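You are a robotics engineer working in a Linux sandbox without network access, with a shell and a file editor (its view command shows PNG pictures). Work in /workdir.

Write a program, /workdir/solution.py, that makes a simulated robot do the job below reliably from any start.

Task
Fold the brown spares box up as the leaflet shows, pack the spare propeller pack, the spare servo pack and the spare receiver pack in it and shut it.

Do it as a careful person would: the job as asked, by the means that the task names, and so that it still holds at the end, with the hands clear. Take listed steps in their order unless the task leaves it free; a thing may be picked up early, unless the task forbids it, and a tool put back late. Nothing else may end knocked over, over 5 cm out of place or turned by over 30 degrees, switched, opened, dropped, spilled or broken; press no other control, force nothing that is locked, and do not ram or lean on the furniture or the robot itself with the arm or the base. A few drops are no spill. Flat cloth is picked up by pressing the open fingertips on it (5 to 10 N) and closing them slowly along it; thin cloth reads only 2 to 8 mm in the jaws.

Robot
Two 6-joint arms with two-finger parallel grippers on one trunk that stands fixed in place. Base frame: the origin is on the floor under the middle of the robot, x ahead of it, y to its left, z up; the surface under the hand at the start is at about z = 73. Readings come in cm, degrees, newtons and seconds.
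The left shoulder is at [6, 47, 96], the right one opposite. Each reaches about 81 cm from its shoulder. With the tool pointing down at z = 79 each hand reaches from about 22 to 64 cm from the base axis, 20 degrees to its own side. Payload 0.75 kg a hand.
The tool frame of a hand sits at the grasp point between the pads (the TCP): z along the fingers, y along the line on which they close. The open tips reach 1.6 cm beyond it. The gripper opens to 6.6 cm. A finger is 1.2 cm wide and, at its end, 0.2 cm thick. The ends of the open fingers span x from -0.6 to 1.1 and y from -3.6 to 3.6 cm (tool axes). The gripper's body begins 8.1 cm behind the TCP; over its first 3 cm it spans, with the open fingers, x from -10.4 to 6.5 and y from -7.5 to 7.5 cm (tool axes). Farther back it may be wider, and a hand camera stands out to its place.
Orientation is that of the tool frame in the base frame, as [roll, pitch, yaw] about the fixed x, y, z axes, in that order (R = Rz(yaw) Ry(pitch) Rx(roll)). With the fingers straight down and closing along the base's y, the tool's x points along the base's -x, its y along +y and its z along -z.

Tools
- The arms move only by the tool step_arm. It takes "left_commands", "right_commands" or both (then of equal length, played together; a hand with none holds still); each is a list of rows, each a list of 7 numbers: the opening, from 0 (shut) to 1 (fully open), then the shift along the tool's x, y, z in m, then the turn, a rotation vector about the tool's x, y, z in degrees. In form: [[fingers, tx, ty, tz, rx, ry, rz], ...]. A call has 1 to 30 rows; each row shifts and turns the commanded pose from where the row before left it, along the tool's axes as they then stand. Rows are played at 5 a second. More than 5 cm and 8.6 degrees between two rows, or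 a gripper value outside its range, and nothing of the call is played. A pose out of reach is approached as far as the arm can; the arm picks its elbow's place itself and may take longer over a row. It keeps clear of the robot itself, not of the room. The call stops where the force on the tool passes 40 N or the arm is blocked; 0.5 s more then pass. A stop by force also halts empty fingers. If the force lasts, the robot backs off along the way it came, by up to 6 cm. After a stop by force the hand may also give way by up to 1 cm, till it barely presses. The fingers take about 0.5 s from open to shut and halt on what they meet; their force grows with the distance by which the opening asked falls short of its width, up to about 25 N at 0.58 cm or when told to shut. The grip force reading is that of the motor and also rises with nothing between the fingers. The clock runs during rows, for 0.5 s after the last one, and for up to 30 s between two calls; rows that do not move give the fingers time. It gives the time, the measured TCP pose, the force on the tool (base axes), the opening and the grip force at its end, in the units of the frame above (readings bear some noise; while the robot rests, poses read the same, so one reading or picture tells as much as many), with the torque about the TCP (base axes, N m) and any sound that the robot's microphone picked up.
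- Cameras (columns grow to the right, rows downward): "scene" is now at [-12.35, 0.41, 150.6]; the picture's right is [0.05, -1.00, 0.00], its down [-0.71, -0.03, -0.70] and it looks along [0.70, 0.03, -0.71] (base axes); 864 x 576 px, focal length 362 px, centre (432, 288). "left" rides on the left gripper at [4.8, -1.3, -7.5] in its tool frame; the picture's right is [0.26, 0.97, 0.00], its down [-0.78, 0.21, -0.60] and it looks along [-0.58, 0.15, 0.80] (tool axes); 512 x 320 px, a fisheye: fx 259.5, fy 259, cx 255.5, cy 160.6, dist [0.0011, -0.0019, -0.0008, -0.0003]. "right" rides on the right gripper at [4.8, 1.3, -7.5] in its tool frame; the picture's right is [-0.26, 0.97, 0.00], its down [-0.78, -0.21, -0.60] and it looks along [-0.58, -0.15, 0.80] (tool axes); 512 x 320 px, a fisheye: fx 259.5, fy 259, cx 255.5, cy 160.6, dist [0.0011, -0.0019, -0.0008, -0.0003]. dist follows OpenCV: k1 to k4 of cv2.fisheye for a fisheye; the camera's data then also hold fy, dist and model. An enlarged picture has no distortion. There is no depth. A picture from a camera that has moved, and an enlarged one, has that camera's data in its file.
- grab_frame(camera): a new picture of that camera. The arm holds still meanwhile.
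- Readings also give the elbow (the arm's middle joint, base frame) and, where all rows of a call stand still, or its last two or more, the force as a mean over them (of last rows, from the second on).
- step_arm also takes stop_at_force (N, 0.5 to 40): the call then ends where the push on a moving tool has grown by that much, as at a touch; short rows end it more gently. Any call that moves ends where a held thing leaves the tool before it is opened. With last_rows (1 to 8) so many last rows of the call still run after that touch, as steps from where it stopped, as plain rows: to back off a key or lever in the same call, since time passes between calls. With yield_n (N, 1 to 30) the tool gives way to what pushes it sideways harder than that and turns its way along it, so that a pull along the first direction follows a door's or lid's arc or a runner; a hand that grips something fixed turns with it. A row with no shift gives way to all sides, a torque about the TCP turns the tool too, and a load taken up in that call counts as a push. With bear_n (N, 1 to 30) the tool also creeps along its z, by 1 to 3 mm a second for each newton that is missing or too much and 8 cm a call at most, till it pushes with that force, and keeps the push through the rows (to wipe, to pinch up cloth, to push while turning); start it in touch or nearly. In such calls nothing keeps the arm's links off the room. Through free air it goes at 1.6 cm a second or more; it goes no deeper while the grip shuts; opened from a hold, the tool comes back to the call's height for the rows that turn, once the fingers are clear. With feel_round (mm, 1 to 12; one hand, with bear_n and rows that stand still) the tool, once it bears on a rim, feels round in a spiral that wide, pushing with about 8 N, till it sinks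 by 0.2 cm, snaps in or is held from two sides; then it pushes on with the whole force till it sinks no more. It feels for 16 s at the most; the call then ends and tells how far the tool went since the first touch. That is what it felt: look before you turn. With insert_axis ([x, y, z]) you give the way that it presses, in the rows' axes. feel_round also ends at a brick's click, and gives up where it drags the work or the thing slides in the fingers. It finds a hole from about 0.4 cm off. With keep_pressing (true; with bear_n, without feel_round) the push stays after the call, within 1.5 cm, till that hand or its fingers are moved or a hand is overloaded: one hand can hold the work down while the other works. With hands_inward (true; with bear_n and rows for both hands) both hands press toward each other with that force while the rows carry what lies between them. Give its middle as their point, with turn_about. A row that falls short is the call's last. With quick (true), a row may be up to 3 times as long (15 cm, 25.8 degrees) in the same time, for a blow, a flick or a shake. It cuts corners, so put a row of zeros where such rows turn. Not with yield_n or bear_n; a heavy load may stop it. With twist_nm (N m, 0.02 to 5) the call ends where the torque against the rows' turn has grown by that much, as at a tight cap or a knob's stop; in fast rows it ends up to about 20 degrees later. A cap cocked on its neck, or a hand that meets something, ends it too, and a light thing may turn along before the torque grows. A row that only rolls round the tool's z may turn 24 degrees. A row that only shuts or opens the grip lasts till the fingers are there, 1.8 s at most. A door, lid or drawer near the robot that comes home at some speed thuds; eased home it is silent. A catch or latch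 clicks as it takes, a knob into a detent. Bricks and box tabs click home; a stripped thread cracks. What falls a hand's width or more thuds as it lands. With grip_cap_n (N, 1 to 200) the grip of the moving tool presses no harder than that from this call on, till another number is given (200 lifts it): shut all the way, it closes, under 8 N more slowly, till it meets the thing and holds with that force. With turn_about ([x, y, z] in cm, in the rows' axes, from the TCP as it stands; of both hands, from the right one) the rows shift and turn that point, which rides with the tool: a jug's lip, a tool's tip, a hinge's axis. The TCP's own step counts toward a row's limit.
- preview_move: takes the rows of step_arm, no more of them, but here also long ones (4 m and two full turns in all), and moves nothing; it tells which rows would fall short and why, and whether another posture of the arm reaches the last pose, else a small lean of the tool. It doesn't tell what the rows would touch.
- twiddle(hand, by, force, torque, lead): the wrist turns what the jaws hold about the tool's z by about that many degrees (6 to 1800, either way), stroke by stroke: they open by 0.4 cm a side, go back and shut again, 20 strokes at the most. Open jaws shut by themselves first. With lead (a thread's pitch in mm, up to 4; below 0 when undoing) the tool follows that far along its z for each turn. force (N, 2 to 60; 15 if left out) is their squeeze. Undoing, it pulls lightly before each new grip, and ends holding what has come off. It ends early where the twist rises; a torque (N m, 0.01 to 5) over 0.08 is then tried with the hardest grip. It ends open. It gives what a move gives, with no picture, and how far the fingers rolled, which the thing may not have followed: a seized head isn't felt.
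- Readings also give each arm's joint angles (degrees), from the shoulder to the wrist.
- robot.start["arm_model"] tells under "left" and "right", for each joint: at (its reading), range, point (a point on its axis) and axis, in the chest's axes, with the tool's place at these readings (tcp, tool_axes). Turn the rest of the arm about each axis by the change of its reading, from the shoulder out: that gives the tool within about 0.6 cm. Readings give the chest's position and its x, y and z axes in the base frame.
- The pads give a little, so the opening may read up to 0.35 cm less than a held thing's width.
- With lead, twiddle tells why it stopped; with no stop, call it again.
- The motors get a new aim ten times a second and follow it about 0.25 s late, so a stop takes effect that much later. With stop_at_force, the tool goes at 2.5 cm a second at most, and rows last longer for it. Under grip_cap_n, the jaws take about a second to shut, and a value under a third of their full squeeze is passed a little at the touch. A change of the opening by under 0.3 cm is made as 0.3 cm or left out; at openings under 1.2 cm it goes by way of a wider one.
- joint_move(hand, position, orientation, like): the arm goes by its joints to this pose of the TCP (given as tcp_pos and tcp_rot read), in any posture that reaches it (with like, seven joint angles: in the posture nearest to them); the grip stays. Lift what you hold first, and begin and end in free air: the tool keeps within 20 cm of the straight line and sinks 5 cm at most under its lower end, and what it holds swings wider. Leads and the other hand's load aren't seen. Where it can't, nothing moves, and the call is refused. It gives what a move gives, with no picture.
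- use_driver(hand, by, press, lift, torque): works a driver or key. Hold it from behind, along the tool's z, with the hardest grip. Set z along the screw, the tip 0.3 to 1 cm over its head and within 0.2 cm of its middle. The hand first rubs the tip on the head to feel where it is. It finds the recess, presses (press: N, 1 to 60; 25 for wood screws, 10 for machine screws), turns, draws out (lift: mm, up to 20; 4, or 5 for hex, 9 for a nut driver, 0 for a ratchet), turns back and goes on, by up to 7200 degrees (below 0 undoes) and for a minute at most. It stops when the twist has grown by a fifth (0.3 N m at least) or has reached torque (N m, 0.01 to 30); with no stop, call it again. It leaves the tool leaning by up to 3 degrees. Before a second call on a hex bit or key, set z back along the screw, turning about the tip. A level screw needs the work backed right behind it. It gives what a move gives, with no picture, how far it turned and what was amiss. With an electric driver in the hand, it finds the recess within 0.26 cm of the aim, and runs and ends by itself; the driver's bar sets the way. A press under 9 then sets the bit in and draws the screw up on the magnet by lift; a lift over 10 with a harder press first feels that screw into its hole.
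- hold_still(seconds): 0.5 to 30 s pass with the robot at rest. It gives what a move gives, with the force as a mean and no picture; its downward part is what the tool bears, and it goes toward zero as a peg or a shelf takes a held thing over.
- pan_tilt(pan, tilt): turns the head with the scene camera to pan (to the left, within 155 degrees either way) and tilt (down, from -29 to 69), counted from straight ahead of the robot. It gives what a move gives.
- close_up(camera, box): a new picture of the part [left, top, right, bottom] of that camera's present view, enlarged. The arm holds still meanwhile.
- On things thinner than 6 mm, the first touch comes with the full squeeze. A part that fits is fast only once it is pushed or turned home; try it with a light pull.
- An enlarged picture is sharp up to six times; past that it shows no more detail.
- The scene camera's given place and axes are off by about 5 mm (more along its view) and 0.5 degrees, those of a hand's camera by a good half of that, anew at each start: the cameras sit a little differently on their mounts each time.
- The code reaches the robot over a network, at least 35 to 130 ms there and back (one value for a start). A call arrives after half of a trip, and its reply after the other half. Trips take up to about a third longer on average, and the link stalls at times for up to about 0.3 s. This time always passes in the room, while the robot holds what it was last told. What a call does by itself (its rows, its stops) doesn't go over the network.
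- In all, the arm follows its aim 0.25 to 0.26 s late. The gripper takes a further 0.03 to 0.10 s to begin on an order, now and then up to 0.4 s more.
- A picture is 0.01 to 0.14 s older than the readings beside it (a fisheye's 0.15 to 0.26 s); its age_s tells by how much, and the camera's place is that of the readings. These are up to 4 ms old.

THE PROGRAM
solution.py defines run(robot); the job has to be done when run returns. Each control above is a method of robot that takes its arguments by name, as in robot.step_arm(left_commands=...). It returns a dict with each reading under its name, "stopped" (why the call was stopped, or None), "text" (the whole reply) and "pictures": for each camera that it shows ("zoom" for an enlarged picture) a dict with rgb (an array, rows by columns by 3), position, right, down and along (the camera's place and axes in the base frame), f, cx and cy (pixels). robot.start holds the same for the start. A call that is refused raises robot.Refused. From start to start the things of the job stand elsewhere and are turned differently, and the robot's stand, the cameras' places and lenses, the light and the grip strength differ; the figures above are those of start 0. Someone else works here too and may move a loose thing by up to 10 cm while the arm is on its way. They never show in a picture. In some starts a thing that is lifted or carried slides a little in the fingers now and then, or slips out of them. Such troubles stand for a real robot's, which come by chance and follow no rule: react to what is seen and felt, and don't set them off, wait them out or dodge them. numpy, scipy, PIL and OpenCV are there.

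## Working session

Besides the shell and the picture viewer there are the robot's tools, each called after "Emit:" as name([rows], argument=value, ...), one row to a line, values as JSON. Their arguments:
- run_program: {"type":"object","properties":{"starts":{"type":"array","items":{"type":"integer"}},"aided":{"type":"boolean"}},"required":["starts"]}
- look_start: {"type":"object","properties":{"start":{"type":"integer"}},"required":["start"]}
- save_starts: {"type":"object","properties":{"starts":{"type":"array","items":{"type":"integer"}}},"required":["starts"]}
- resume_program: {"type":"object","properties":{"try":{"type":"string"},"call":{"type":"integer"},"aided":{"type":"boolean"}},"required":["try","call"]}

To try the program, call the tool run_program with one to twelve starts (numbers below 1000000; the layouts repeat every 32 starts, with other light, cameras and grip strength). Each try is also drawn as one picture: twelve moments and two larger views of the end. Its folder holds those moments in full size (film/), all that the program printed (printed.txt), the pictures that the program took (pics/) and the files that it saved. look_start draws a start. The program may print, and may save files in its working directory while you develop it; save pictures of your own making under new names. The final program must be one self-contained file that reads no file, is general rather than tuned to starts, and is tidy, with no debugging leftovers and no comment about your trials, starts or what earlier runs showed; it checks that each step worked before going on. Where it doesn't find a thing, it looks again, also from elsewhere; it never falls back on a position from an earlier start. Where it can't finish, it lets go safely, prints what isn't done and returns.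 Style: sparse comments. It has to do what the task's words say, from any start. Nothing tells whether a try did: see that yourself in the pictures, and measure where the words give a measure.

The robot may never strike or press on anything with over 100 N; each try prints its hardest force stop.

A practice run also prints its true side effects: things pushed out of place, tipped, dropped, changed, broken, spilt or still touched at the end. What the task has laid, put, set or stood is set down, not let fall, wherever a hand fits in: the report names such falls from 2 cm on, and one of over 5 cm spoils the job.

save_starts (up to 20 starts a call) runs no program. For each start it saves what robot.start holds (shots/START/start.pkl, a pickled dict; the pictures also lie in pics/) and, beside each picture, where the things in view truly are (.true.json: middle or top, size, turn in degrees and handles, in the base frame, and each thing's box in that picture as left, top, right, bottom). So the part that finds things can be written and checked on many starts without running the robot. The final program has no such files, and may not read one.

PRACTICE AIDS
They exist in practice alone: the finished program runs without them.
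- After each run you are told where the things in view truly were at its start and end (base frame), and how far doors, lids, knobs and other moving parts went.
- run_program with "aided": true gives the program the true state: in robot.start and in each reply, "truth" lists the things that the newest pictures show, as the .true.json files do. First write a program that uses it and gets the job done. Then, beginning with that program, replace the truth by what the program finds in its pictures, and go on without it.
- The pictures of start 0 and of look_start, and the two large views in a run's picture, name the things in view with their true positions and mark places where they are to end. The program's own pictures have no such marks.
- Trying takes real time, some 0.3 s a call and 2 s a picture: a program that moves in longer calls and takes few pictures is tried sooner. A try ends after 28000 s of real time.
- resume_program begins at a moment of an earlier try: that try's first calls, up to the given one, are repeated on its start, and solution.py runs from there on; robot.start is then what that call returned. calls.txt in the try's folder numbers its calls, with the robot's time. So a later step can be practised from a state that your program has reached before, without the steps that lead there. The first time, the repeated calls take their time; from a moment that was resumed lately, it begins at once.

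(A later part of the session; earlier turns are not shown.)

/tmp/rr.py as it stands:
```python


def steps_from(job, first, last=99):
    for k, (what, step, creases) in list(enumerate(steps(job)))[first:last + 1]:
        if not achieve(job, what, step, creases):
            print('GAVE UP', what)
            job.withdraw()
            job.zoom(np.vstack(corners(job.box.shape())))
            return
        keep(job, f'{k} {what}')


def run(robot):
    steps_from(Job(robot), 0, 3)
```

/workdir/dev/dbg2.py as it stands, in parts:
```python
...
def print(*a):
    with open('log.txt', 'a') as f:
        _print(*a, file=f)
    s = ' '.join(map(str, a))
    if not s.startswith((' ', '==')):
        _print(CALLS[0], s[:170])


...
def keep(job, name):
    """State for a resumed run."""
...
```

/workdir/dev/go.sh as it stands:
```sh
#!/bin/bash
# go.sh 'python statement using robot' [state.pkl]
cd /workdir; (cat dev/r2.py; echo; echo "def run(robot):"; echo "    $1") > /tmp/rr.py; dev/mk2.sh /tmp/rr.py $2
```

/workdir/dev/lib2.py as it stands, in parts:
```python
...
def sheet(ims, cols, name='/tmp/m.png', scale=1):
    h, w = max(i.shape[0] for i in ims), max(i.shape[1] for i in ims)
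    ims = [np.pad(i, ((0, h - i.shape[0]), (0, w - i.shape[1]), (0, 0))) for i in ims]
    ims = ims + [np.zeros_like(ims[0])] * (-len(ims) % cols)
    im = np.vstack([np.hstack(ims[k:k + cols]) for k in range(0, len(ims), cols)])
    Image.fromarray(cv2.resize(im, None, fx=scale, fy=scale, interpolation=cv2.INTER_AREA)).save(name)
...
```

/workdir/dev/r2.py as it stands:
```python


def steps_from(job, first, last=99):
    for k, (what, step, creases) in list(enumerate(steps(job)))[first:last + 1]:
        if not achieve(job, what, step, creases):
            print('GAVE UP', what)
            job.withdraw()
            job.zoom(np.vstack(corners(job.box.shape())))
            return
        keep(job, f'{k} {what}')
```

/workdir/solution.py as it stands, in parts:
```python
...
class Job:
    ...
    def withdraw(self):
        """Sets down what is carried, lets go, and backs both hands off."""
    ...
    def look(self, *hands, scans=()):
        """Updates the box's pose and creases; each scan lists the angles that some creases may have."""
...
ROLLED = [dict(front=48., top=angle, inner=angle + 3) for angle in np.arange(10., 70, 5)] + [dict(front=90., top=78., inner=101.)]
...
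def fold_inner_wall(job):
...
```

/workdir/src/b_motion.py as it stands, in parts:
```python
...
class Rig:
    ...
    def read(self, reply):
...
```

```bash
cd /workdir && sed -n '1,/^def fold_back_ear/p' src/g_back.py; sed -n '/^class View/,/^class Edges/p' src/d_see.py
```

```text
def hold_tray(job, x=0):
    """Takes the doubled front wall in hand A, at x along it."""
    rig, A = job.rig, job.rig.A
    if job.holding == x and .6 < A.gap < 1.3:
        return
    P, ex, ey = job.box.frame()

    def at(z, **more):
        return dict(tip=P(x, -8.8, z), R=tool(-UP - ex * x * .05, -ey), **more)
    release_tray(job)
    P, ex, ey = job.approach((A, at(11)))
    rig.move([dict(grip=.5), at(6), at(1.9, speed=6), dict(grip=0, rows=2), dict(force=-3 * UP, rows=3)])
    if not .6 < A.gap < 1.3:
        raise Stuck('the front wall is not in the jaws')
    job.holding = x


def release_tray(job):
    A = job.rig.A
    if job.holding is not None:
        job.holding = None
        job.rig.move([dict(force=NONE), dict(grip=.4), dict(rows=4), dict(tip=A.tip + 9 * UP)])
        job.look()


def carry(job, goal, x=0):
    rig, box, A = job.rig, job.box, job.rig.A
    for _ in range(4):
        if apart(box.pose, goal) < 1.2:
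            return hold_tray(job, x)
        hold_tray(job)
        G = rz(np.radians(goal[2] - box.pose[2]))
        tip = np.array([*goal[:2], TABLE]) + G @ (A.tip - box.frame()[0](0, 0))
        rig.move([dict(tip=A.tip + .7 * UP, force=NONE), dict(tip=tip + .7 * UP, R=G @ A.R, speed=5), dict(tip=tip), dict(force=-3 * UP), dict(rows=1)])
        box.pose = goal
        job.look()
    raise Stuck('the tray does not follow the hand')


def latch_front(job):
    """Presses the front wall's top square, and on till both tabs have clicked into their slots."""
    rig, A = job.rig, job.rig.A

    def at(x, z, **more):
        return dict(tip=P(x, -8.65, z), R=tool(-UP, ex), **more)
    for x in (0, 3, -3):
        P, ex, _ = job.box.frame()
        P, ex, _ = job.approach((A, at(x, 12)))
        rig.move([at(x, 6.5, grip=0), at(x, 5.2, speed=3), dict(force=-5 * UP), dict(rows=1)])
        for force in (12, 21, 26):
            if (force < 25 or rig.clicks < 2) and A.at[2] > TABLE + 4.2:
                rig.move([dict(tip=A.at, force=-force * UP), dict(rows=3)])
        note(job, 'latch', A.pressure(), A.at - P(0, 0), peek=True)
        rig.move([dict(force=NONE), at(x, 11, grip=.5)])
        if rig.clicks >= 2:
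            return
    print('The tabs were not heard to click.')
    job.look(A, scans=[ROLLED])


def fold_inner_wall(job):
    box = job.box
    if box.angles['front'] < 80:
        drag(job, FAR_SIDE, 3)
        roll_front(job)
    if box.angles['front'] > 80:
        latch_front(job)
    if box.angles['front'] < 80:
        raise Stuck('the inner wall springs out')
    held = {'front': 90, 'top': 88, 'inner': 91, **{(name, s): 90 for name in ('side', 'front ear') for s in (1, -1)}}
    box.angles.update(held)
    box.locked = set(held)


def fold_back_ear(job, s):
class View:
    """A picture, its camera, and the parts of it that the arms hide."""

    def __init__(self, rig, picture, hand=None):
        self.rgb = rgb = picture['rgb'].astype(np.float32)
        self.size, grey = np.array(rgb.shape[1::-1]), rgb.mean(2)
        self.yellow = cv2.GaussianBlur(rgb[..., :2].min(2) - rgb[..., 2], (0, 0), .8)
        self.card = self.yellow + cv2.GaussianBlur(grey, (0, 0), .8) / 4
        self.light = cv2.GaussianBlur(np.log(grey + 12), (0, 0), .8)
        self.f = np.array([picture['f'], picture.get('fy', picture['f'])])
        self.c, self.dist = np.array([picture['cx'], picture['cy']]), picture.get('dist')
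        axes = Rot.from_matrix(np.c_[picture['right'], picture['down'], picture['along']]).as_matrix()
        self.read = rig.flip @ picture['position'], rig.flip @ axes
        self.hand, self.q = hand, hand and hand.now
        self.place(hand.fix if hand else rig.head)
        self.hidden = np.zeros(grey.shape, np.uint8)
        for h in rig.hands:
            for part in arm_parts(h, h is hand):
                if h is hand or ((part - self.p) @ self.R[:, 2]).max() > 0:
                    hull = cv2.convexHull(np.clip(self.project(part), -3000, 3000).astype(np.int32))
                    cv2.polylines(cv2.fillConvexPoly(self.hidden, hull, 1), [hull], True, 1, 12)

    def place(self, fix):
        p, R = self.hand.corrected(self.q, *self.read, fix) if self.hand else self.read
        self.p, self.R = p + R @ fix[:3], R @ Rot.from_rotvec(fix[3:6], degrees=True).as_matrix()

    def project(self, X):
        v = (X - self.p) @ self.R
        if self.dist is None:
            return v[..., :2] / np.maximum(v[..., 2:], 1e-3) * self.f + self.c
        r = np.linalg.norm(v[..., :2], axis=-1, keepdims=True) + 1e-9
        t = np.arctan2(r, v[..., 2:])
        t = t * (1 + sum(k * np.minimum(t, 1.5) ** (2 * i + 2) for i, k in enumerate(self.dist)))
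        return v[..., :2] / r * t * self.f + self.c

    def ground(self, uv, z):
        """Where the ray through a pixel comes down to height z."""
        m = (uv - self.c) / self.f
        r = np.linalg.norm(m) + 1e-9
        ray = self.R @ ([*m, 1] if self.dist is None else [*m / r * np.sin(r), np.cos(r)])
        return self.p + ray * (z - self.p[2]) / ray[2] if ray[2] < -.1 else None

    def sample(self, image, uv):
        flat = uv.reshape(len(uv), -1, 2).astype(np.float32)
        values = cv2.remap(image, flat[..., 0], flat[..., 1], cv2.INTER_LINEAR, borderMode=cv2.BORDER_REPLICATE)
        return values.reshape(uv.shape[:-1] + image.shape[2:])

    def shows(self, uv):
        k = np.clip(uv, 0, self.size - 1).astype(int)
        return ((uv > 3) & (uv < self.size - 4)).all(-1) & (self.hidden[k[..., 1], k[..., 0]] == 0)


class Edges:
```

```bash
cd /workdir && python3 - <<'E'
exec(open('/workdir/dev/lib2.py').read())
P='runs/115_start237/pics/'
ims=[np.array(Image.open(P+n).convert('RGB')) for n in ('573_zoom.png','576_left.png','586_right.png','589_right.png')]
print([i.shape for i in ims])
z=ims[0]
sheet([cv2.resize(z,(768,512))]+[cv2.resize(i,(768,480)) for i in ims[1:]],2,scale=.85)
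E
```

```text
[(576, 864, 3), (320, 512, 3), (320, 512, 3), (320, 512, 3)]
```

View /tmp/m.png

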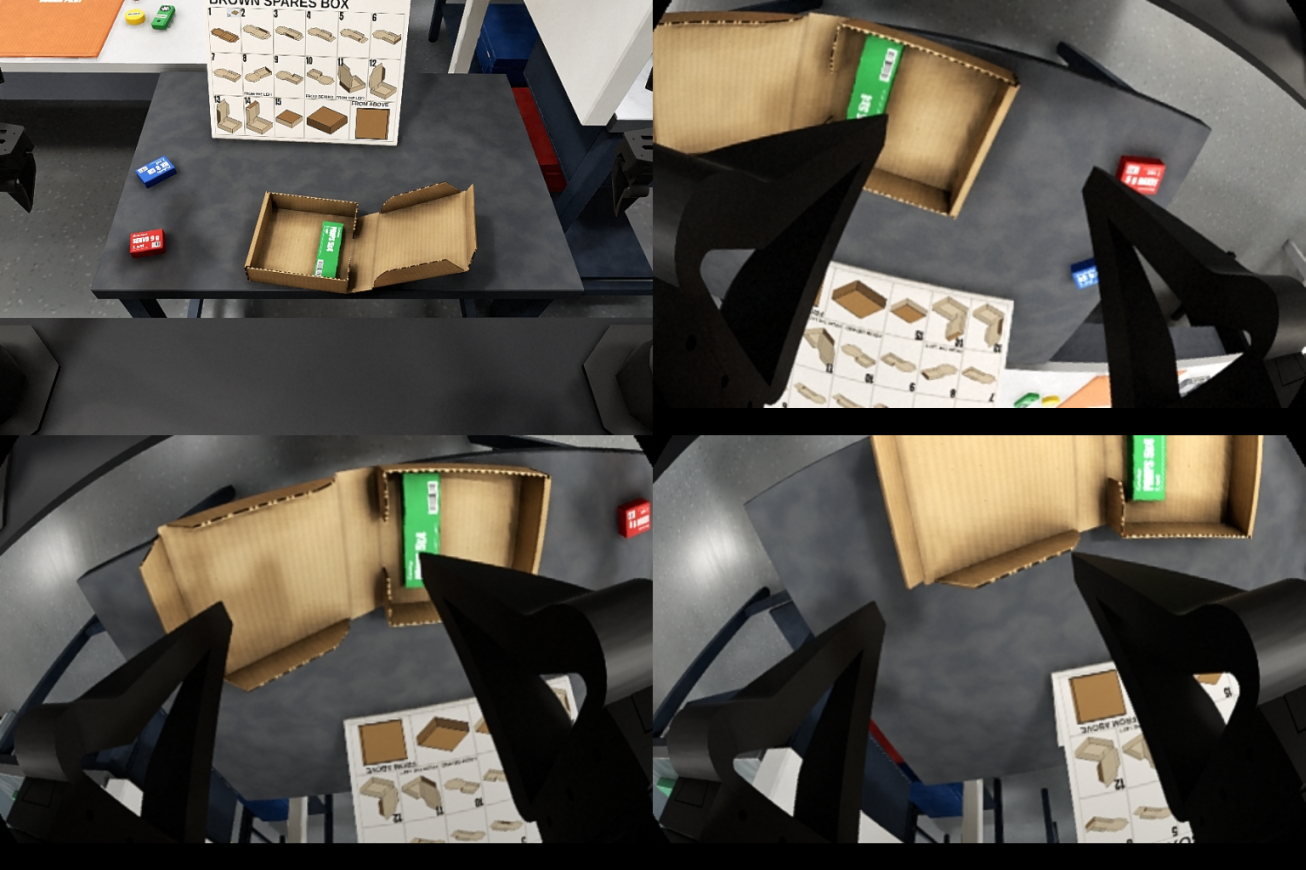

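```bash
cd /workdir && sed -n '/^class Edges/,/^class Box/p' src/d_see.py | head -60; sed -n '/^def shape_of/,$p' src/c_blank.py; grep -n "def solve" -A16 src/d_see.py; grep -n "\.find(" src/*.py | cut -c1-140
```

```text
class Edges:
    """Finds the card's rim in a view, within reach (cm) of where the shape puts it.

    Against the table it shows as a step in colour, against other card as the dashed line of the cut flutes."""

    def __init__(self, shape, view, reach, panels=None):
        i = np.arange(len(RIM)) if panels is None else np.flatnonzero(np.isin(RIM_PANEL, panels))
        X = points(shape, RIM_PANEL[i], RIM[i, 0])
        i, X = (part[view.shows(view.project(X))] for part in (i, X))
        T, N, F = np.einsum('nij,nkj->kni', shape[0][RIM_PANEL[i]], RIM[i, 1:])
        ray = (X - view.p) / np.linalg.norm(X - view.p, axis=1)[:, None]
        cut = -(N * ray).sum(1)
        face = np.sign(cut * (F * ray).sum(1))[:, None]
        out = np.cross(T, ray)
        out *= np.sign((out * (N + face * F)).sum(1))[:, None] / np.linalg.norm(out, axis=1)[:, None]
        depth = cast(shape, view.p, np.vstack([X + face * F * CARD / 2 + out * d for d in (.03, .2, .45)])).reshape(3, -1)
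        dashed = np.isfinite(depth[1])
        local = RIM[i, 0] + face * ~dashed[:, None] * UP * CARD / 2
        X = points(shape, RIM_PANEL[i], local)
        uv = view.project(X)
        t = (view.project(X + .1 * T) - uv) * 10
        n = t[:, ::-1] * [1, -1] / np.linalg.norm(t, axis=1)[:, None]
        scale = ((view.project(X + .1 * out) - uv) * n).sum(1) * 10
        n, scale = n * np.sign(scale)[:, None], np.abs(scale)
        keep = (depth[:2] > .25).all(0) & np.where(dashed, cut * CARD * scale > 2, np.isinf(depth[2]))
        i, local, uv, t, n, scale, dashed = (part[keep] for part in (i, local, uv, t, n, scale, dashed))
        step = n * np.maximum(reach * scale / 8, .5)[:, None]
        offset, found = self.search(view, uv, step, t, dashed) if len(i) else (np.zeros(0), np.zeros(0, bool))
        goal = uv + step * offset[:, None]
        self.view, self.seen = view, found & view.shows(goal)
        self.panel, self.local, self.goal, self.normal = (part[self.seen] for part in (RIM_PANEL[i], local, goal, n / scale[:, None]))

    @staticmethod
    def search(view, uv, step, t, dashed):
        k = np.arange(-11, 12)
        patch = uv[:, None, None] + step[:, None, None] * k[:, None, None] + t[:, None, None] * np.linspace(-.4, .4, 9)[:, None]
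        card, rough = view.sample(view.card, patch).max(2), view.sample(view.light, patch).std(2)
        drop = (card[:, :-4] + card[:, 1:-3] - card[:, 3:-1] - card[:, 4:]) / 2
        ridge = (rough[:, 1:-3] + rough[:, 2:-2] + rough[:, 3:-1]) / 3 - rough.min(1)[:, None]
        strength, k = np.where(dashed[:, None], ridge / .12, drop / 11), k[2:-2]
        best = (strength * (1 - .4 * (k / 9) ** 2))[:, 1:-1].argmax(1) + 1
        a, b, c = (strength[np.arange(len(uv)), best + j] for j in (-1, 0, 1))
        return k[best] + np.clip((a - c) / (2 * np.minimum(a - 2 * b + c, -1e-3)), -1, 1), (b > 1) & (b > .95 * np.maximum(a, c))

    def errors(self, shape):
        return ((self.view.project(points(shape, self.panel, self.local)) - self.goal) * self.normal).sum(1)


def solve(residual, x, spread, rounds=4):
    """Gauss-Newton with a robust loss, and a prior of that spread around zero."""
    for _ in range(rounds):
        r = residual(x)
        J = np.array([residual(x + d) - r for d in np.diag(spread * 1e-3)]).T * 1e3
        w = 1 / (1 + r * r)
        x = x - np.linalg.solve(J.T @ (J * w[:, None]) + np.eye(len(x)), J.T @ (w * r) + x / spread) * spread
    return x


CELL = .5
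GRID = np.stack([*np.meshgrid(np.arange(10, 85, CELL), np.arange(-65, 65, CELL), indexing='ij')], -1)
def shape_of(pose, angles):
    """Each panel's turn and shift, for the base at pose (x, y, yaw) and the creases at these angles."""
    placed = {'base': (rz(np.radians(pose[2])), np.array([pose[0], pose[1], TABLE]))}
    for name in NAMES[1:]:
        parent, point, axis, _ = PANELS[name]
        R, t = placed[parent]
        S, c = (rx(np.radians(angles.get(name, 0)) * axis[0]) if axis[0] else ry(np.radians(angles.get(name, 0)) * axis[1])), np.array([*point, CARD / 2])
        placed[name] = (R @ S, t + R @ (c - S @ c))
    return [np.array(part) for part in zip(*placed.values())]


def points(shape, panel, local):
    return np.einsum('nij,nj->ni', shape[0][panel], local) + shape[1][panel]


def corners(shape):
    return [np.c_[outline, np.full(len(outline), CARD / 2)] @ R.T + t for outline, R, t in zip(OUTLINES, *shape)]


def inside(outline, xy):
    (xa, ya), (xb, yb) = outline.T[..., None], np.roll(outline, -1, 0).T[..., None]
    x, y = xy.T
    return (((ya > y) != (yb > y)) & (x < xa + (y - ya) * (xb - xa) / (yb - ya + 1e-12))).sum(0) % 2 == 1


def cast(shape, eye, X):
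    """How far beyond X each ray from the eye first meets card."""
    far = np.linalg.norm(X - eye, axis=1)
    depth = np.full(len(X), np.inf)
    for outline, R, t in zip(OUTLINES, *shape):
        o, d = (eye - t) @ R, (X - eye) @ R / far[:, None]
        for z in (0, CARD / 2, CARD):
            s = (z - o[2]) / (d[:, 2] + 1e-12)
            xy = o[:2] + d[:, :2] * s[:, None]
            near = np.flatnonzero((s > 0) & (s < depth) & (xy > outline.min(0)).all(1) & (xy < outline.max(0)).all(1))
            near = near[inside(outline, xy[near])]
            depth[near] = s[near]
    return depth - far
121:def solve(residual, x, spread, rounds=4):
122-    """Gauss-Newton with a robust loss, and a prior of that spread around zero."""
123-    for _ in range(rounds):
124-        r = residual(x)
125-        J = np.array([residual(x + d) - r for d in np.diag(spread * 1e-3)]).T * 1e3
126-        w = 1 / (1 + r * r)
127-        x = x - np.linalg.solve(J.T @ (J * w[:, None]) + np.eye(len(x)), J.T @ (w * r) + x / spread) * spread
128-    return x
129-
130-
131-CELL = .5
132-GRID = np.stack([*np.meshgrid(np.arange(10, 85, CELL), np.arange(-65, 65, CELL), indexing='ij')], -1)
133-
134-
135-def from_above(view, image):
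136-    uv = view.project(np.dstack([GRID, np.full(GRID.shape[:2], TABLE)]))
137-    return view.sample(image, uv), view.shows(uv)
src/h_pack.py:32:    if pack.find(job.overview()):
src/h_pack.py:35:    if pack.find(job.overview()) or lay_over(job, pack):
src/h_pack.py:40:            if pack.find(job.view_from(h)) or pack.find(job.overview()):
src/h_pack.py:89:    if not pack.find(job.view_from(h)) or np.linalg.norm(pack.axes()[0] - c) < 2:
src/h_pack.py:99:        if job.table and standing.find(job.overview()) and not in_tray(job, standing):
src/h_pack.py:103:            return pack.find(job.overview())
src/h_pack.py:122:        if not pack.find(job.view_from(h)):
src/h_pack.py:237:        if pack.find(job.overview()) and np.linalg.norm(pack.pose[:2] - before) > 2 and in_the_way(job, pack) and not in_t
src/h_pack.py:346:    return opening(job.box) < slope and job.box.angles['back'] > 70 and not any(pack.find(view) and in_tray(job, pack) for
```

```bash
cd /workdir && sed -n 275,335p runs/115_start214/calls.txt | awk '{printf "%s %s %s; ", $1,$2,substr($4,1,6)}'; echo; ls runs/115_start214/pics | grep png | tail -42 | tr '\n' ' '; cat dev/mk2.sh; cat dev/dbg2.py 2>/dev/null | head -90
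```

```text
275 436.0 step_a; 276 438.8 step_a; 277 440.6 step_a; 278 443.1 step_a; 279 445.3 step_a; 280 447.5 step_a; 281 452.4 step_a; 282 455.2 step_a; 283 455.2 close_; 284 455.4 grab_f; 285 457.6 joint_; 286 458.6 joint_; 287 458.6 close_; 288 458.7 grab_f; 289 458.8 grab_f; 290 462.4 step_a; 291 463.4 step_a; 292 465.8 step_a; 293 469.1 step_a; 294 472.9 step_a; 295 475.1 step_a; 296 478.5 step_a; 297 482.4 step_a; 298 486.3 step_a; 299 490.4 step_a; 300 493.7 step_a; 301 501.2 step_a; 302 502.1 step_a; 303 502.1 close_; 304 502.3 grab_f; 305 504.8 step_a; 306 506.4 step_a; 307 508.2 step_a; 308 509.7 step_a; 309 511.5 step_a; 310 513.4 joint_; 311 515.5 joint_; 312 515.5 close_; 313 516.4 close_; 314 516.6 close_; 315 516.8 close_; 316 518.9 joint_; 317 521.2 joint_; 318 521.2 close_; 319 521.4 grab_f; 320 521.5 grab_f; 321 525.0 step_a; 322 526.0 step_a; 323 528.4 step_a; 324 531.2 step_a; 325 533.2 step_a; 326 534.8 step_a; 327 536.4 step_a; 328 538.1 step_a; 329 539.7 step_a; 330 541.5 step_a; 331 543.3 joint_; 332 545.6 joint_; 333 545.6 close_; 334 546.3 close_; 335 546.5 close_; 
297_left.png 298_right.png 307_zoom.png 308_left.png 311_zoom.png 312_left.png 313_right.png 324_zoom.png 325_left.png 328_zoom.png 329_left.png 330_right.png 346_zoom.png 347_left.png 355_zoom.png 356_zoom.png 358_zoom.png 359_zoom.png 362_zoom.png 363_left.png 364_right.png 378_zoom.png 379_zoom.png 380_zoom.png 381_zoom.png 384_zoom.png 385_left.png 386_right.png 400_zoom.png 401_zoom.png 402_zoom.png 403_zoom.png 406_zoom.png 407_left.png 408_right.png 422_zoom.png 423_zoom.png 424_zoom.png 425_zoom.png 428_zoom.png 429_left.png 430_right.png #!/bin/bash
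# mk2.sh RUNFILE [state.pkl]: dev build with debugging hooks
cd /workdir; cat src/[a-y]_*.py dev/dbg2.py > solution.py
if [ -n "$2" ]; then python3 - "$2" >> solution.py <<'P'
import sys, pickle, zlib, base64
s = pickle.load(open(sys.argv[1], 'rb')); s['scene'] = {k: v for k, v in s['scene'].items() if k != 'rgb'}
print('\nBLOB =', repr(base64.b85encode(zlib.compress(pickle.dumps(s))).decode()))
P
fi
cat $1 >> solution.py; python3 -m py_compile solution.py


import pickle
SHORT = {'right side': ('side', 1), 'left side': ('side', -1), 'right front ear': ('front ear', 1), 'left front ear': ('front ear', -1), 'front wall': 'front', 'wall top': 'top',
         'inner wall': 'inner', 'right back ear': ('back ear', 1), 'left back ear': ('back ear', -1), 'back wall': 'back', 'lid': 'lid', 'right lid wing': ('wing', 1),
         'left lid wing': ('wing', -1), 'lid flap': 'flap'}
ABBR = dict(zip(SHORT.values(), 'rs ls rfe lfe fw top iw rbe lbe bw lid rw lw flap'.split()))
TRUE, SEEN, SAID, DRY, CALLS, VIEWS = {}, {}, {}, False, [0], []
np.set_printoptions(suppress=True, precision=1, linewidth=200)
_call, _look, _view = Rig.call, Job.look, View.__init__


_print = print


def print(*a):
    with open('log.txt', 'a') as f:
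        _print(*a, file=f)
    s = ' '.join(map(str, a))
    if not s.startswith((' ', '==')):
        _print(CALLS[0], s[:170])


def fmt(v):
    if isinstance(v, (tuple, list, np.ndarray)):
        return '[' + ' '.join(f'{x:.1f}'.replace('.0', '').replace('-0 ', '0 ') if abs(x) < 5 or not isinstance(v, np.ndarray) else f'{x:.0f}' for x in v) + ']'
    return f'{v:.2f}' if isinstance(v, float) else str(v)


def call(self, control, **k):
    CALLS[0] += 1
    FLIP[0] = self.flip[1, 1]
    reply = _call(self, control, **k)
    TRUE.update({x['name']: x for x in reply.get('truth', [])})
    odd = [l for l in reply['text'].splitlines() if l.startswith(('heard', 'stopped')) or 'out of reach' in l]
    if odd or reply['stopped']:
        print(f'  >>{CALLS[0]}', (reply['stopped'] or '')[:110], *[l[:110] for l in odd if not l.startswith('stopped')])
    return reply


def true_angles(job):
    m = int(job.rig.flip[1, 1])
    return {(v if isinstance(v, str) else (v[0], v[1] * m)): TRUE['brown spares box ' + k]['now'] for k, v in SHORT.items() if 'brown spares box ' + k in TRUE}


def true_pose(job):
    b = TRUE['brown spares box']
    p = np.array([*b['centre'][:2], b['yaw']])
    return p if job.rig.flip[1, 1] > 0 else p * [1, -1, -1] + [0, 0, 180]


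def true_offset(job, h, pack):
    t = TRUE.get(f'spare {pack.name} pack')
    return t and [*((job.rig.flip @ t['centre'] - h.at) @ h.facing), t['tilt']]


def note(job, label, *values, peek=None):
    s = ''
    if peek and TRUE and PEEK:
        job.rig.call('grab_frame', camera=peek.name) if peek is not True else job.zoom(np.vstack(corners(job.box.shape())))
        now = true_angles(job)
        s = ' '.join(f'{ABBR[k]}={a:.0f}' for k, a in now.items() if abs(a - SEEN.get(k, 0)) > 2.5)
        SEEN.update(now)
    print(f' {CALLS[0]} {label}', *map(fmt, values), s)


def view(self, rig, picture, hand=None):
    _view(self, rig, picture, hand)
    self.saved = dict(picture=picture, hand=hand and hand.side, reply={k: v for k, v in rig.last.items() if k not in ('pictures', 'truth')}, call=CALLS[0])


def look(self, *hands, scans=()):
    box = self.box
    before = dict(pose=box.pose.copy(), angles=dict(box.angles))
    try:
        _look(self, *hands, scans=scans)
    finally:
        if not DRY:
            q = sum((np.abs(e.errors(box.shape())) < .17).sum() for e in box.found) / max(40, sum(len(e.seen) for e in box.found))
            true = true_angles(self) if TRUE else box.angles
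            d = (box.pose - true_pose(self) + 180) % 360 - 180 if TRUE else NONE
            s = ' '.join(f'{ABBR[k]}={a:.0f}' + (f'({box.angles[k] - a:+.0f})' if abs(box.angles[k] - a) > 1.5 else '') for k, a in true.items()
                         if abs(a - SAID.get(k, (0, 0))[0]) > 2.5 or abs(box.angles[k] - a - SAID.get(k, (0, 0))[1]) > 3 or any(k in x[0] for x in scans))
            SAID.update({k: (a, box.angles[k] - a) for k, a in true.items() if ' ' + ABBR[k] + '=' in ' ' + s})
            SEEN.update(true)
            if s or np.abs(d - SAID.get('d', 9)).max() > .45 or apart(box.pose, SAID.get('pose', NONE)) > 1 or q < .7:
                print(f' {CALLS[0]} look {box.pose[0]:.1f},{box.pose[1]:.1f},{box.pose[2]:.0f} e{fmt(d)} q{q:.2f}', s)
                SAID.update(d=d, pose=box.pose)
            with open('looks.pkl', 'ab') as f:
                pickle.dump(dict(call=CALLS[0], before=before, scans=scans, views=[e.view.saved for e in box.found], true=true, pose=box.pose, angles=dict(box.angles),
```

```bash
cd /workdir && python3 - <<'E'
exec(open('/workdir/dev/lib2.py').read())
P='runs/115_start214/pics/'
names=('328_zoom.png','346_zoom.png','347_left.png','359_zoom.png','381_zoom.png','329_left.png')
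ims=[np.array(Image.open(P+n).convert('RGB')) for n in names]
sheet([cv2.resize(i,(640,427)) for i in ims],2,scale=1)
E
sed -n 90,160p dev/dbg2.py | cut -c1-200
```

```text
                pickle.dump(dict(call=CALLS[0], before=before, scans=scans, views=[e.view.saved for e in box.found], true=true, pose=box.pose, angles=dict(box.angles),
                                 true_pose=box.pose - d, fix=(self.rig.head, self.rig.A.fix, self.rig.B.fix), flip=self.rig.flip), f)


_find = Pack.find


def find(self, view):
    ok = _find(self, view)
    t = TRUE.get(f'spare {self.name} pack')
    if t:
        m = FLIP[0]
        true = np.array([t['centre'][0], t['centre'][1] * m, t['yaw'] * m])
        d = (self.pose - true + 90) % 180 - 90 if ok else NONE
        if not ok or np.abs(d / [1, 1, 6]).max() > .8 or np.linalg.norm(true[:2] - SAID.get(self.name, NONE[:2])) > .7 or t['tilt'] > 3:
            print(f' {CALLS[0]} find {self.name} {"hand" if view.hand else "head"} {ok} true {true[0]:.1f},{true[1]:.1f},{true[2]:.0f} z{t["centre"][2]:.1f} tilt{t["tilt"]} e{fmt(d)}')
        SAID[self.name] = true[:2]
    return ok


Pack.find, FLIP = find, [1]


def keep(job, name):
    """State for a resumed run."""
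    state = dict(fix=(job.rig.head, job.rig.A.fix, job.rig.B.fix), flip=job.rig.flip, pose=job.box.pose, angles=job.box.angles, table=job.table and vars(job.table),
                 packs=[p.pose for p in job.packs], scene={k: v for k, v in job.scene.items() if k != 'rgb'}, hands=[{k: getattr(h, k) for k in ('q', 'cmd', 'tip', 'R', 'lead', 'force', 'grip')} for h
                 names=[p.name for p in job.packs], calls=CALLS[0], locked=job.box.locked, clicks=job.rig.clicks, extra={k: v for k, v in vars(job).items() if k not in ('rig', 'box', 'table', 'packs',
    pickle.dump(state, open(f'state_{CALLS[0]}.pkl', 'wb'))
    print(f'== {name} @{CALLS[0]}')


def resume(robot, blob):
    import base64, zlib
    state = pickle.loads(zlib.decompress(base64.b85decode(blob)))
    job = Job(robot)
    job.rig = rig = Rig(robot, robot.start, state['flip'][1, 1] < 0)
    rig.head, rig.A.fix, rig.B.fix = state['fix']
    rig.sync()
    for h, saved in zip(rig.hands, state['hands']):
        vars(h).update(saved)
    job.box.pose, job.box.angles, job.scene, CALLS[0] = state['pose'], state['angles'], state['scene'], state['calls']
    job.scene['rgb'] = np.zeros((576, 864, 3), np.uint8)
    job.table = Table.__new__(Table)
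    vars(job.table).update(state['table'])
    vars(job).update({'long_end': int(state['flip'][1, 1]), **state['extra']}, laden=None)
    for p in job.packs:
        p.limits = job.table.right - 2, job.table.left + 2
    job.box.locked, rig.clicks = state.get('locked', set()), state.get('clicks', 0)
    for name, pose in zip(state.get('names', ('servo', 'receiver', 'propeller')), state['packs']):
        next(p for p in job.packs if p.name == name).pose = pose
    return job


PEEK = True
Rig.call, Job.look, View.__init__ = call, look, view
```

View /tmp/m.png

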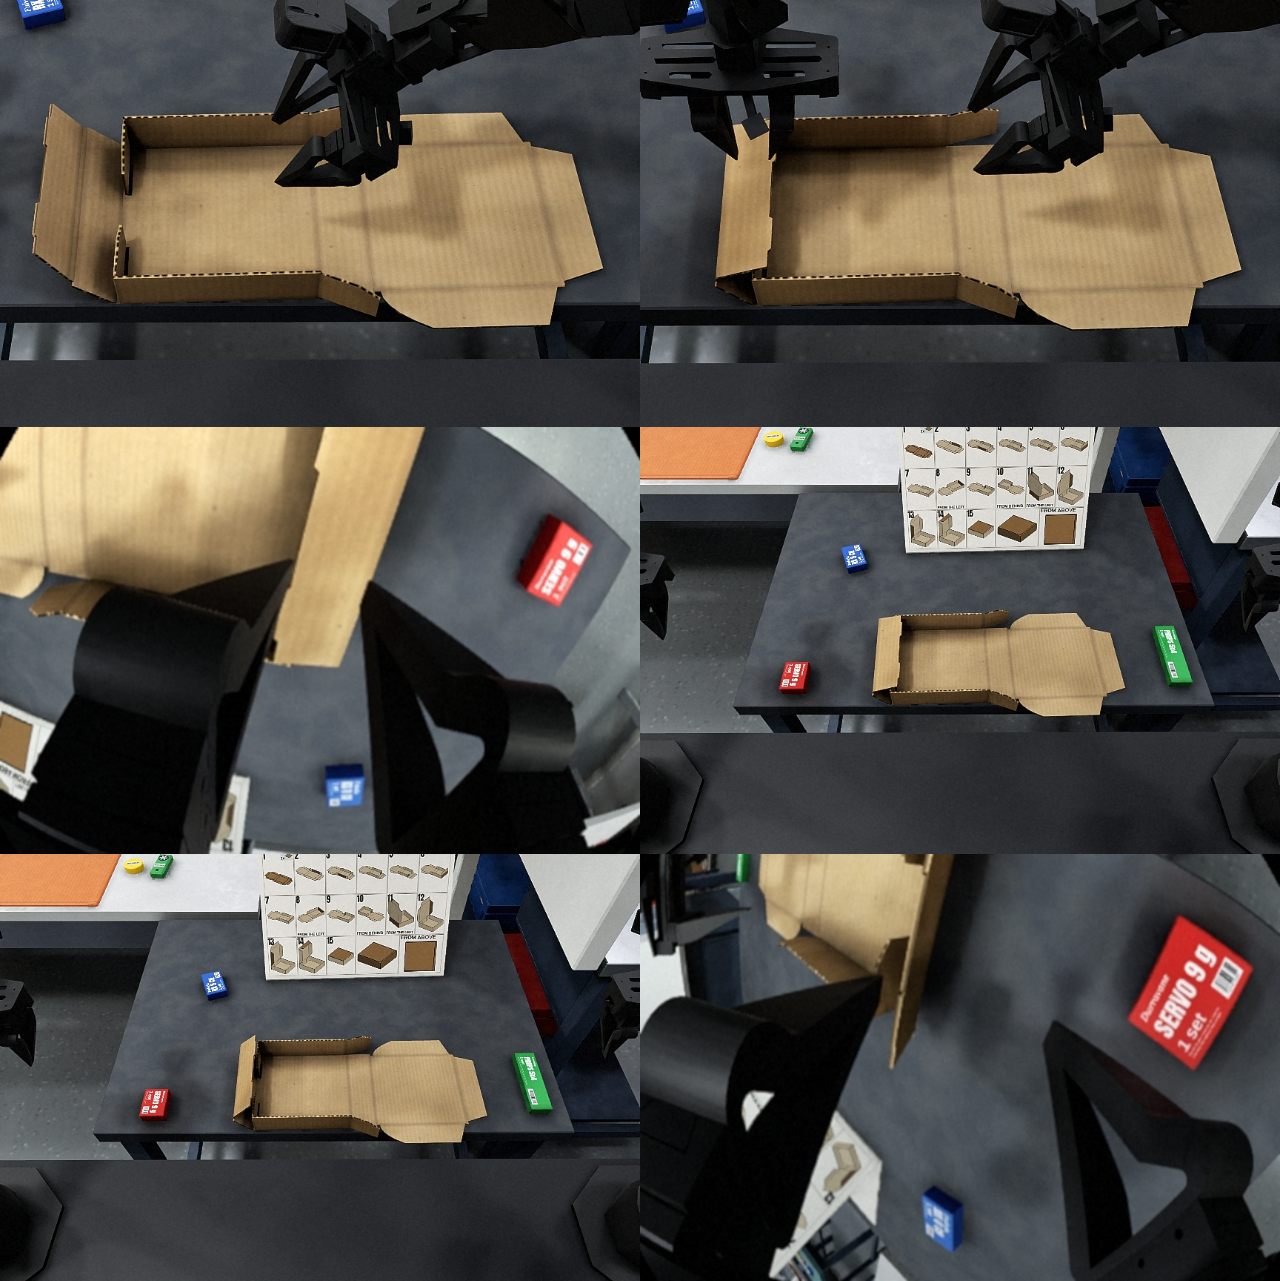

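```bash
cd /workdir && dev/go.sh 'steps_from(Job(robot), 0, 14)'; grep -h "pinched" runs/*/log.txt | awk '{$1="";print}' | cut -c1-110 | tail -42
```

```text
 pinched [1.9 1.8 1.2 0.8 0.8 0.8] [-1.9 4.4 26] 1.24 24.70 fw=90 top=77 iw=103
 pinched [0.8 0.8] [-0.9 3.4 27] 1.38 24.70 fw=90 top=73 iw=107
 pinched [1.5 0.8 0.8 0.8] [-1.7 5 26] 1.17 22.10 fw=90 top=78 iw=102
 pinched [0.9 0.8] [-0.4 2.2 26] 1.15 33.00 fw=90 top=80 iw=101
 pinched [1.6 0.8 0.8 0.8] [-1.1 3.4 25] 1.13 21.50 fw=90 top=80 iw=101
 pinched [0.8 0.9] [-1.1 2.5 24] 1.01 17.20 fw=90 top=80 iw=101
 pinched [1.9 1.9 1.8 1.7 1.2 0.8 0.8 0.8] [-2.1 4.9 28] 1.31 24.20 fw=90 top=78 iw=102
 pinched [1.8 0.8 0.8 0.8] [-1.8 5 33] 1.34 33.20 rs=89 fw=90 top=71 iw=110
 pinched [1.6 0.8 0.8 0.8] [1.4 2.1 24] 0.81 28.10 fw=90 top=83 iw=98
 pinched [0.8 0.8] [-1.3 4.2 26] 1.22 33.30 fw=90 top=80 iw=101
 pinched [0.8 0.9] [1.9 0.8 25] 1.28 20.10 fw=90 top=80 iw=101
 pinched [1.7 0.8 0.8 0.8] [0.3 1.3 27] 1.24 21.10 fw=90 top=80 iw=101
 pinched [1.9 1.8 1.7 1.3 0.8 0.8] [0.3 1.9 26] 1.34 21.40 fw=90 top=77 iw=103
 pinched [0.8 0.8] [-0.2 3.3 28] 1.46 29.30 fw=90 top=71 iw=109
 pinched [1.9 1.8 0.8 0.8] [-1 4.2 27] 1.31 26.00 fw=90 top=71 iw=109
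 pinched [1.9 0.8 0.8 0.8] [0.3 2.7 26] 0.98 31.40 fw=90 top=80 iw=101
 pinched [1.9 1.8 1.5 1.3 0.8 0.8] [1.2 1.9 17] 0.26 21.60 fw=90 top=79 iw=101
 pinched [1.6 1.4 0.8 0.8] [-0.3 4.5 30] 1.26 28.50 fw=90 top=72 iw=108
 pinched [0.8 0.8] [-2.6 5 30] 1.46 29.10 fw=90 top=71 iw=109
 pinched [0.8 0.8] [-1.3 5 29] 1.44 25.70 fw=90 top=79 iw=102
 pinched [0.8 0.8] [-3.3 5 29] 1.39 29.00 fw=90 top=74 iw=107
 pinched [1.8 0.8 0.8 0.8] [0.5 2.9 27] 1.29 27.70 fw=90 top=75 iw=105
 pinched [0.8 0.8] [-2.2 4.7 25] 1.07 33.30 fw=90 top=80 iw=101
 pinched [1.9 1.8 0.9 0.8] [-3.8 7 29] 1.29 25.10 fw=90 top=79 iw=101
 pinched [0.8 0.8] [-1 4.2 27] 1.32 24.80 fw=90 top=77 iw=104
 pinched [1.7 0.8 0.8 0.8] [-3.3 6 30] 1.44 30.30 fw=90 top=75 iw=105
 pinched [1.7 0.9 0.9 0.9] [-2.8 4.9 27] 1.34 19.90 fw=90 top=80 iw=101
 pinched [1.9 1.9 1.2 0.8 0.8 0.8] [1.4 1.8 26] 1.31 25.90 fw=90 top=75 iw=105
 pinched [1.6 0.8 0.8 0.8] [0.6 2.5 28] 1.13 33.00 fw=90 top=80 iw=101
 pinched [2.1 2 1.9 1.9 1.8 1.8 1.8 1.7 1.4 0.8] [0.4 2.2 21] 0.71 22.70 fw=90 top=80 iw=101
 pinched [0.8 0.8] [-3.6 6 29] 1.35 20.60 fw=90 top=80 iw=101
 pinched [0.8 0.8] [-0.4 2 27] 1.37 27.90 fw=90 top=74 iw=106
 pinched [1.9 1.9 1.6 1.3 0.9 0.9] [-1.5 4.8 29] 1.28 20.20 fw=90 top=79 iw=101
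 pinched [1.7 1.5 0.9 0.9] [2 1.2 21] 0.65 20.80 rs=89 fw=90 top=75 iw=106
 pinched [2.1 2 1.7 1.6 0.9 0.9] [-0.7 3.4 25] 1.08 18.50 fw=90 top=80 iw=101
 pinched [0.8 0.8] [1.5 1.7 22] 0.94 27.10
 pinched [1.9 1.8 0.8 0.8] [-1.1 3.6 26] 1.27 21.90
 pinched [2 1.9 1.5 0.8 0.8 0.8] [-2.8 6 28] 1.35 25.00
 pinched [0.8 0.8] [-0.4 2.5 26] 1.38 25.90
```

Emit:
run_program(starts=[214,237], aided=true)

```text
start 214: the program ran to its end; ended at 792 s after 453 calls; force stops 0; side effects: none; picture: runs/116_start214/film.png
truly, at the start (base frame, cm): brown spares box middle [48.0, 0.5, 73.1], turned -173.0 degrees; spare propeller pack middle [38.5, -38.8, 73.9], turned 112.0 degrees; brown spares box inside top [48.1, 0.3, 73.3], turned -173.0 degrees; spare servo pack middle [33.7, 28.1, 74.0], turned 169.0 degrees; spare receiver pack middle [66.0, 23.9, 74.0], turned 19.0 degrees; brown spares box right front ear middle [35.7, 10.8, 73.1], turned to -0.0 degrees (shut 90.0, open 0.0); brown spares box inner wall middle [46.0, 17.2, 73.1], turned to 0.0 degrees (shut 90.0, open 0.0); brown spares box wall top middle [46.3, 14.6, 73.1], turned to -0.0 degrees (shut 90.0, open 0.0); brown spares box right back ear middle [38.5, -12.2, 73.1], turned to 0.0 degrees (shut 90.0, open 0.0); brown spares box front wall middle [46.6, 11.9, 73.1], turned to -0.0 degrees (shut 90.0, open 0.0); brown spares box right side middle [37.1, -0.9, 73.1], turned to 0.0 degrees (shut 90.0, open 0.0); brown spares box right lid wing middle [40.9, -23.4, 73.1], turned to 0.0 degrees (shut 90.0, open 0.0); brown spares box back wall middle [49.4, -11.0, 73.1], turned to -0.0 degrees (shut 90.0, open 0.0); brown spares box lid middle [50.8, -21.9, 73.1], turned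 to 0.0 degrees (shut 90.0, open 0.0); brown spares box left front ear middle [57.5, 13.5, 73.1], turned to -0.0 degrees (shut 90.0, open 0.0); brown spares box lid flap middle [52.1, -32.4, 73.1], turned to 0.0 degrees (shut 90.0, open 0.0)
truly, at the end (base frame, cm): brown spares box middle [36.8, 3.2, 73.1], turned 173.0 degrees; spare propeller pack middle [35.5, -1.7, 74.2], turned -7.0 degrees; brown spares box inside top [36.8, 3.0, 73.3], turned 173.0 degrees; spare servo pack middle [33.4, 30.8, 74.0], turned -180.0 degrees; spare receiver pack middle [66.0, 23.9, 74.0], turned 19.0 degrees; brown spares box lid flap middle [33.4, -24.3, 87.0], turned to 52.8 degrees (shut 90.0, open 0.0); brown spares box right lid wing middle [26.3, -15.3, 82.1], turned to 92.7 degrees (shut 90.0, open 0.0); brown spares box lid middle [34.3, -17.0, 80.4], turned to 1.7 degrees (shut 90.0, open 0.0); brown spares box left lid wing middle [42.4, -17.3, 82.1], turned to 92.5 degrees (shut 90.0, open 0.0); brown spares box wall top middle [37.9, 12.0, 77.9], turned to 86.1 degrees (shut 90.0, open 0.0); brown spares box front wall middle [38.0, 12.3, 75.5], turned to 89.4 degrees (shut 90.0, open 0.0); brown spares box inner wall middle [37.9, 11.6, 75.6], turned to 93.0 degrees (shut 90.0, open 0.0)
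truly, parts that move: brown spares box right front ear turns from 90 (shut) to 0 (open) degrees: -0 at the start, -43.6 to 160.4 on the way, 89.6 at the end; brown spares box inner wall turns from 90 (shut) to 0 (open) degrees: 0 at the start, 0 to 104.2 on the way, 93 at the end; brown spares box wall top turns from 90 (shut) to 0 (open) degrees: -0 at the start, -0 to 90 on the way, 86.1 at the end; brown spares box right back ear turns from 90 (shut) to 0 (open) degrees: 0 at the start, -43.5 to 159.2 on the way, 91 at the end; brown spares box front wall turns from 90 (shut) to 0 (open) degrees: -0 at the start, -0 to 90.6 on the way, 89.4 at the end; brown spares box right side turns from 90 (shut) to 0 (open) degrees: 0 at the start, 0 to 150.9 on the way, 90 at the end; brown spares box right lid wing turns from 90 (shut) to 0 (open) degrees: 0 at the start, -0.1 to 154.8 on the way, 92.7 at the end; brown spares box back wall turns from 90 (shut) to 0 (open) degrees: -0 at the start, -0.1 to 33.5 on the way, 31.6 at the end

start 237: the program ran to its end; ended at 768 s after 439 calls; force stops 0; side effects: none; picture: runs/116_start237/film.png
truly, at the start (base frame, cm): brown spares box middle [46.0, 5.9, 73.1], turned 173.0 degrees; spare propeller pack middle [40.7, -37.5, 73.9], turned -62.0 degrees; brown spares box inside top [46.0, 5.7, 73.3], turned 173.0 degrees; spare servo pack middle [37.5, 33.3, 74.0], turned -78.0 degrees; spare receiver pack middle [55.9, 35.5, 74.0], turned 129.0 degrees; brown spares box right back ear middle [33.7, -4.2, 73.1], turned to 0.0 degrees (shut 90.0, open 0.0); brown spares box right lid wing middle [33.4, -15.7, 73.1], turned to 0.0 degrees (shut 90.0, open 0.0); brown spares box back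 wall middle [44.7, -5.6, 73.1], turned to -0.0 degrees (shut 90.0, open 0.0); brown spares box inner wall middle [47.9, 22.6, 73.1], turned to 0.0 degrees (shut 90.0, open 0.0); brown spares box lid middle [43.4, -16.5, 73.1], turned to 0.0 degrees (shut 90.0, open 0.0); brown spares box right side middle [35.0, 7.1, 73.1], turned to 0.0 degrees (shut 90.0, open 0.0); brown spares box wall top middle [47.6, 20.0, 73.1], turned to -0.0 degrees (shut 90.0, open 0.0); brown spares box right front ear middle [36.4, 18.8, 73.1], turned to -0.0 degrees (shut 90.0, open 0.0); brown spares box front wall middle [47.3, 17.3, 73.1], turned to -0.0 degrees (shut 90.0, open 0.0); brown spares box lid flap middle [42.2, -27.0, 73.1], turned to 0.0 degrees (shut 90.0, open 0.0); brown spares box left back ear middle [55.6, -6.8, 73.1], turned to 0.0 degrees (shut 90.0, open 0.0)
truly, at the end (base frame, cm): brown spares box middle [37.2, 3.2, 73.1], turned 172.0 degrees; spare propeller pack middle [36.0, -1.1, 74.2], turned 172.0 degrees; brown spares box inside top [37.1, 3.0, 73.3], turned 172.0 degrees; spare servo pack middle [37.5, 33.3, 74.0], turned -78.0 degrees; spare receiver pack middle [55.9, 35.5, 74.0], turned 129.0 degrees; brown spares box lid flap middle [33.3, -24.2, 87.2], turned to 52.5 degrees (shut 90.0, open 0.0); brown spares box right lid wing middle [26.4, -15.1, 82.2], turned to 92.4 degrees (shut 90.0, open 0.0); brown spares box lid middle [34.3, -16.9, 80.5], turned to 1.5 degrees (shut 90.0, open 0.0); brown spares box left lid wing middle [42.5, -17.3, 82.2], turned to 92.3 degrees (shut 90.0, open 0.0); brown spares box wall top middle [38.4, 12.0, 77.9], turned to 85.9 degrees (shut 90.0, open 0.0); brown spares box front wall middle [38.4, 12.3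, 75.5], turned to 89.4 degrees (shut 90.0, open 0.0); brown spares box inner wall middle [38.3, 11.6, 75.6], turned to 93.2 degrees (shut 90.0, open 0.0)
truly, parts that move: brown spares box right back ear turns from 90 (shut) to 0 (open) degrees: 0 at the start, -31.5 to 158.2 on the way, 90.6 at the end; brown spares box right lid wing turns from 90 (shut) to 0 (open) degrees: 0 at the start, 0 to 154.2 on the way, 92.4 at the end; brown spares box back wall turns from 90 (shut) to 0 (open) degrees: -0 at the start, -0.2 to 33.2 on the way, 32.4 at the end; brown spares box inner wall turns from 90 (shut) to 0 (open) degrees: 0 at the start, 0 to 106.7 on the way, 93.2 at the end; brown spares box lid turns from 90 (shut) to 0 (open) degrees: 0 at the start, -6.4 to 14.6 on the way, 1.5 at the end; brown spares box right side turns from 90 (shut) to 0 (open) degrees: 0 at the start, 0 to 148 on the way, 90.1 at the end; brown spares box wall top turns from 90 (shut) to 0 (open) degrees: -0 at the start, -0 to 94.5 on the way, 85.9 at the end; brown spares box right front ear turns from 90 (shut) to 0 (open) degrees: -0 at the start, -31.6 to 159.9 on the way, 89.6 at the end
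```

```bash
cd /workdir && grep -n "^==" runs/116_start214/log.txt | tr '\n' ' '; sed -n '/== 6/,/== 7/p' runs/116_start214/log.txt | cut -c1-200; K=$(grep "== 6" runs/116_start214/log.txt | sed 's/.*@//'); dev/go.sh 'job = resume(robot, BLOB); job.rig.sync(); job.look(job.rig.A, scans=[span("front", 0, 70)]); TRY1(job)' runs/116_start214/state_$K.pkl; cat >> solution.py <<'E'

def TRY1(job):
    try:
        fold_inner_wall(job)
    except Stuck as e:
        print('stuck', e)
        job.withdraw()
        job.look(scans=[ROLLED])
        keep(job, 'sprung')
E
```

```text
3:== 0 find the box @66 15:== 1 make room for folding @108 29:== 2 fold up the right side @171 41:== 3 fold up the left side @221 48:== 4 fold in the right front ear @247 52:== 5 fold in the left front ear @264 58:== 6 fold up the front wall @297 64:== 7 fold the top and the inner wall over, till the tabs click @325 70:== 8 fold in the right back ear @349 75:== 9 fold in the left back ear @368 80:== 10 fold up the back wall @390 85:== 11 fold in the right wing @403 90:== 12 fold in the left wing @417 94:== 13 fold the flap @426 99:== 14 pack the propeller pack @453 == 6 fold up the front wall @297
 302 look 37.2,3.3,181 e[0.4 0.1 -0.7] q0.77 top=13(+5)
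  >>313  heard: click, click
 313 pinched [2 1.9 1.5 0.8 0.8 0.8] [-1.2 4.2 26] 1.22 23.90 
 317 look 37.4,3.2,181 e[0.4 0.1 -0.8] q0.89 fw=90 top=79(-4) iw=100
 324 latch [-1.7 1.6 -17] [-0.4 8 4.9] top=89 iw=90
== 7 fold the top and the inner wall over, till the tabs click @325
```

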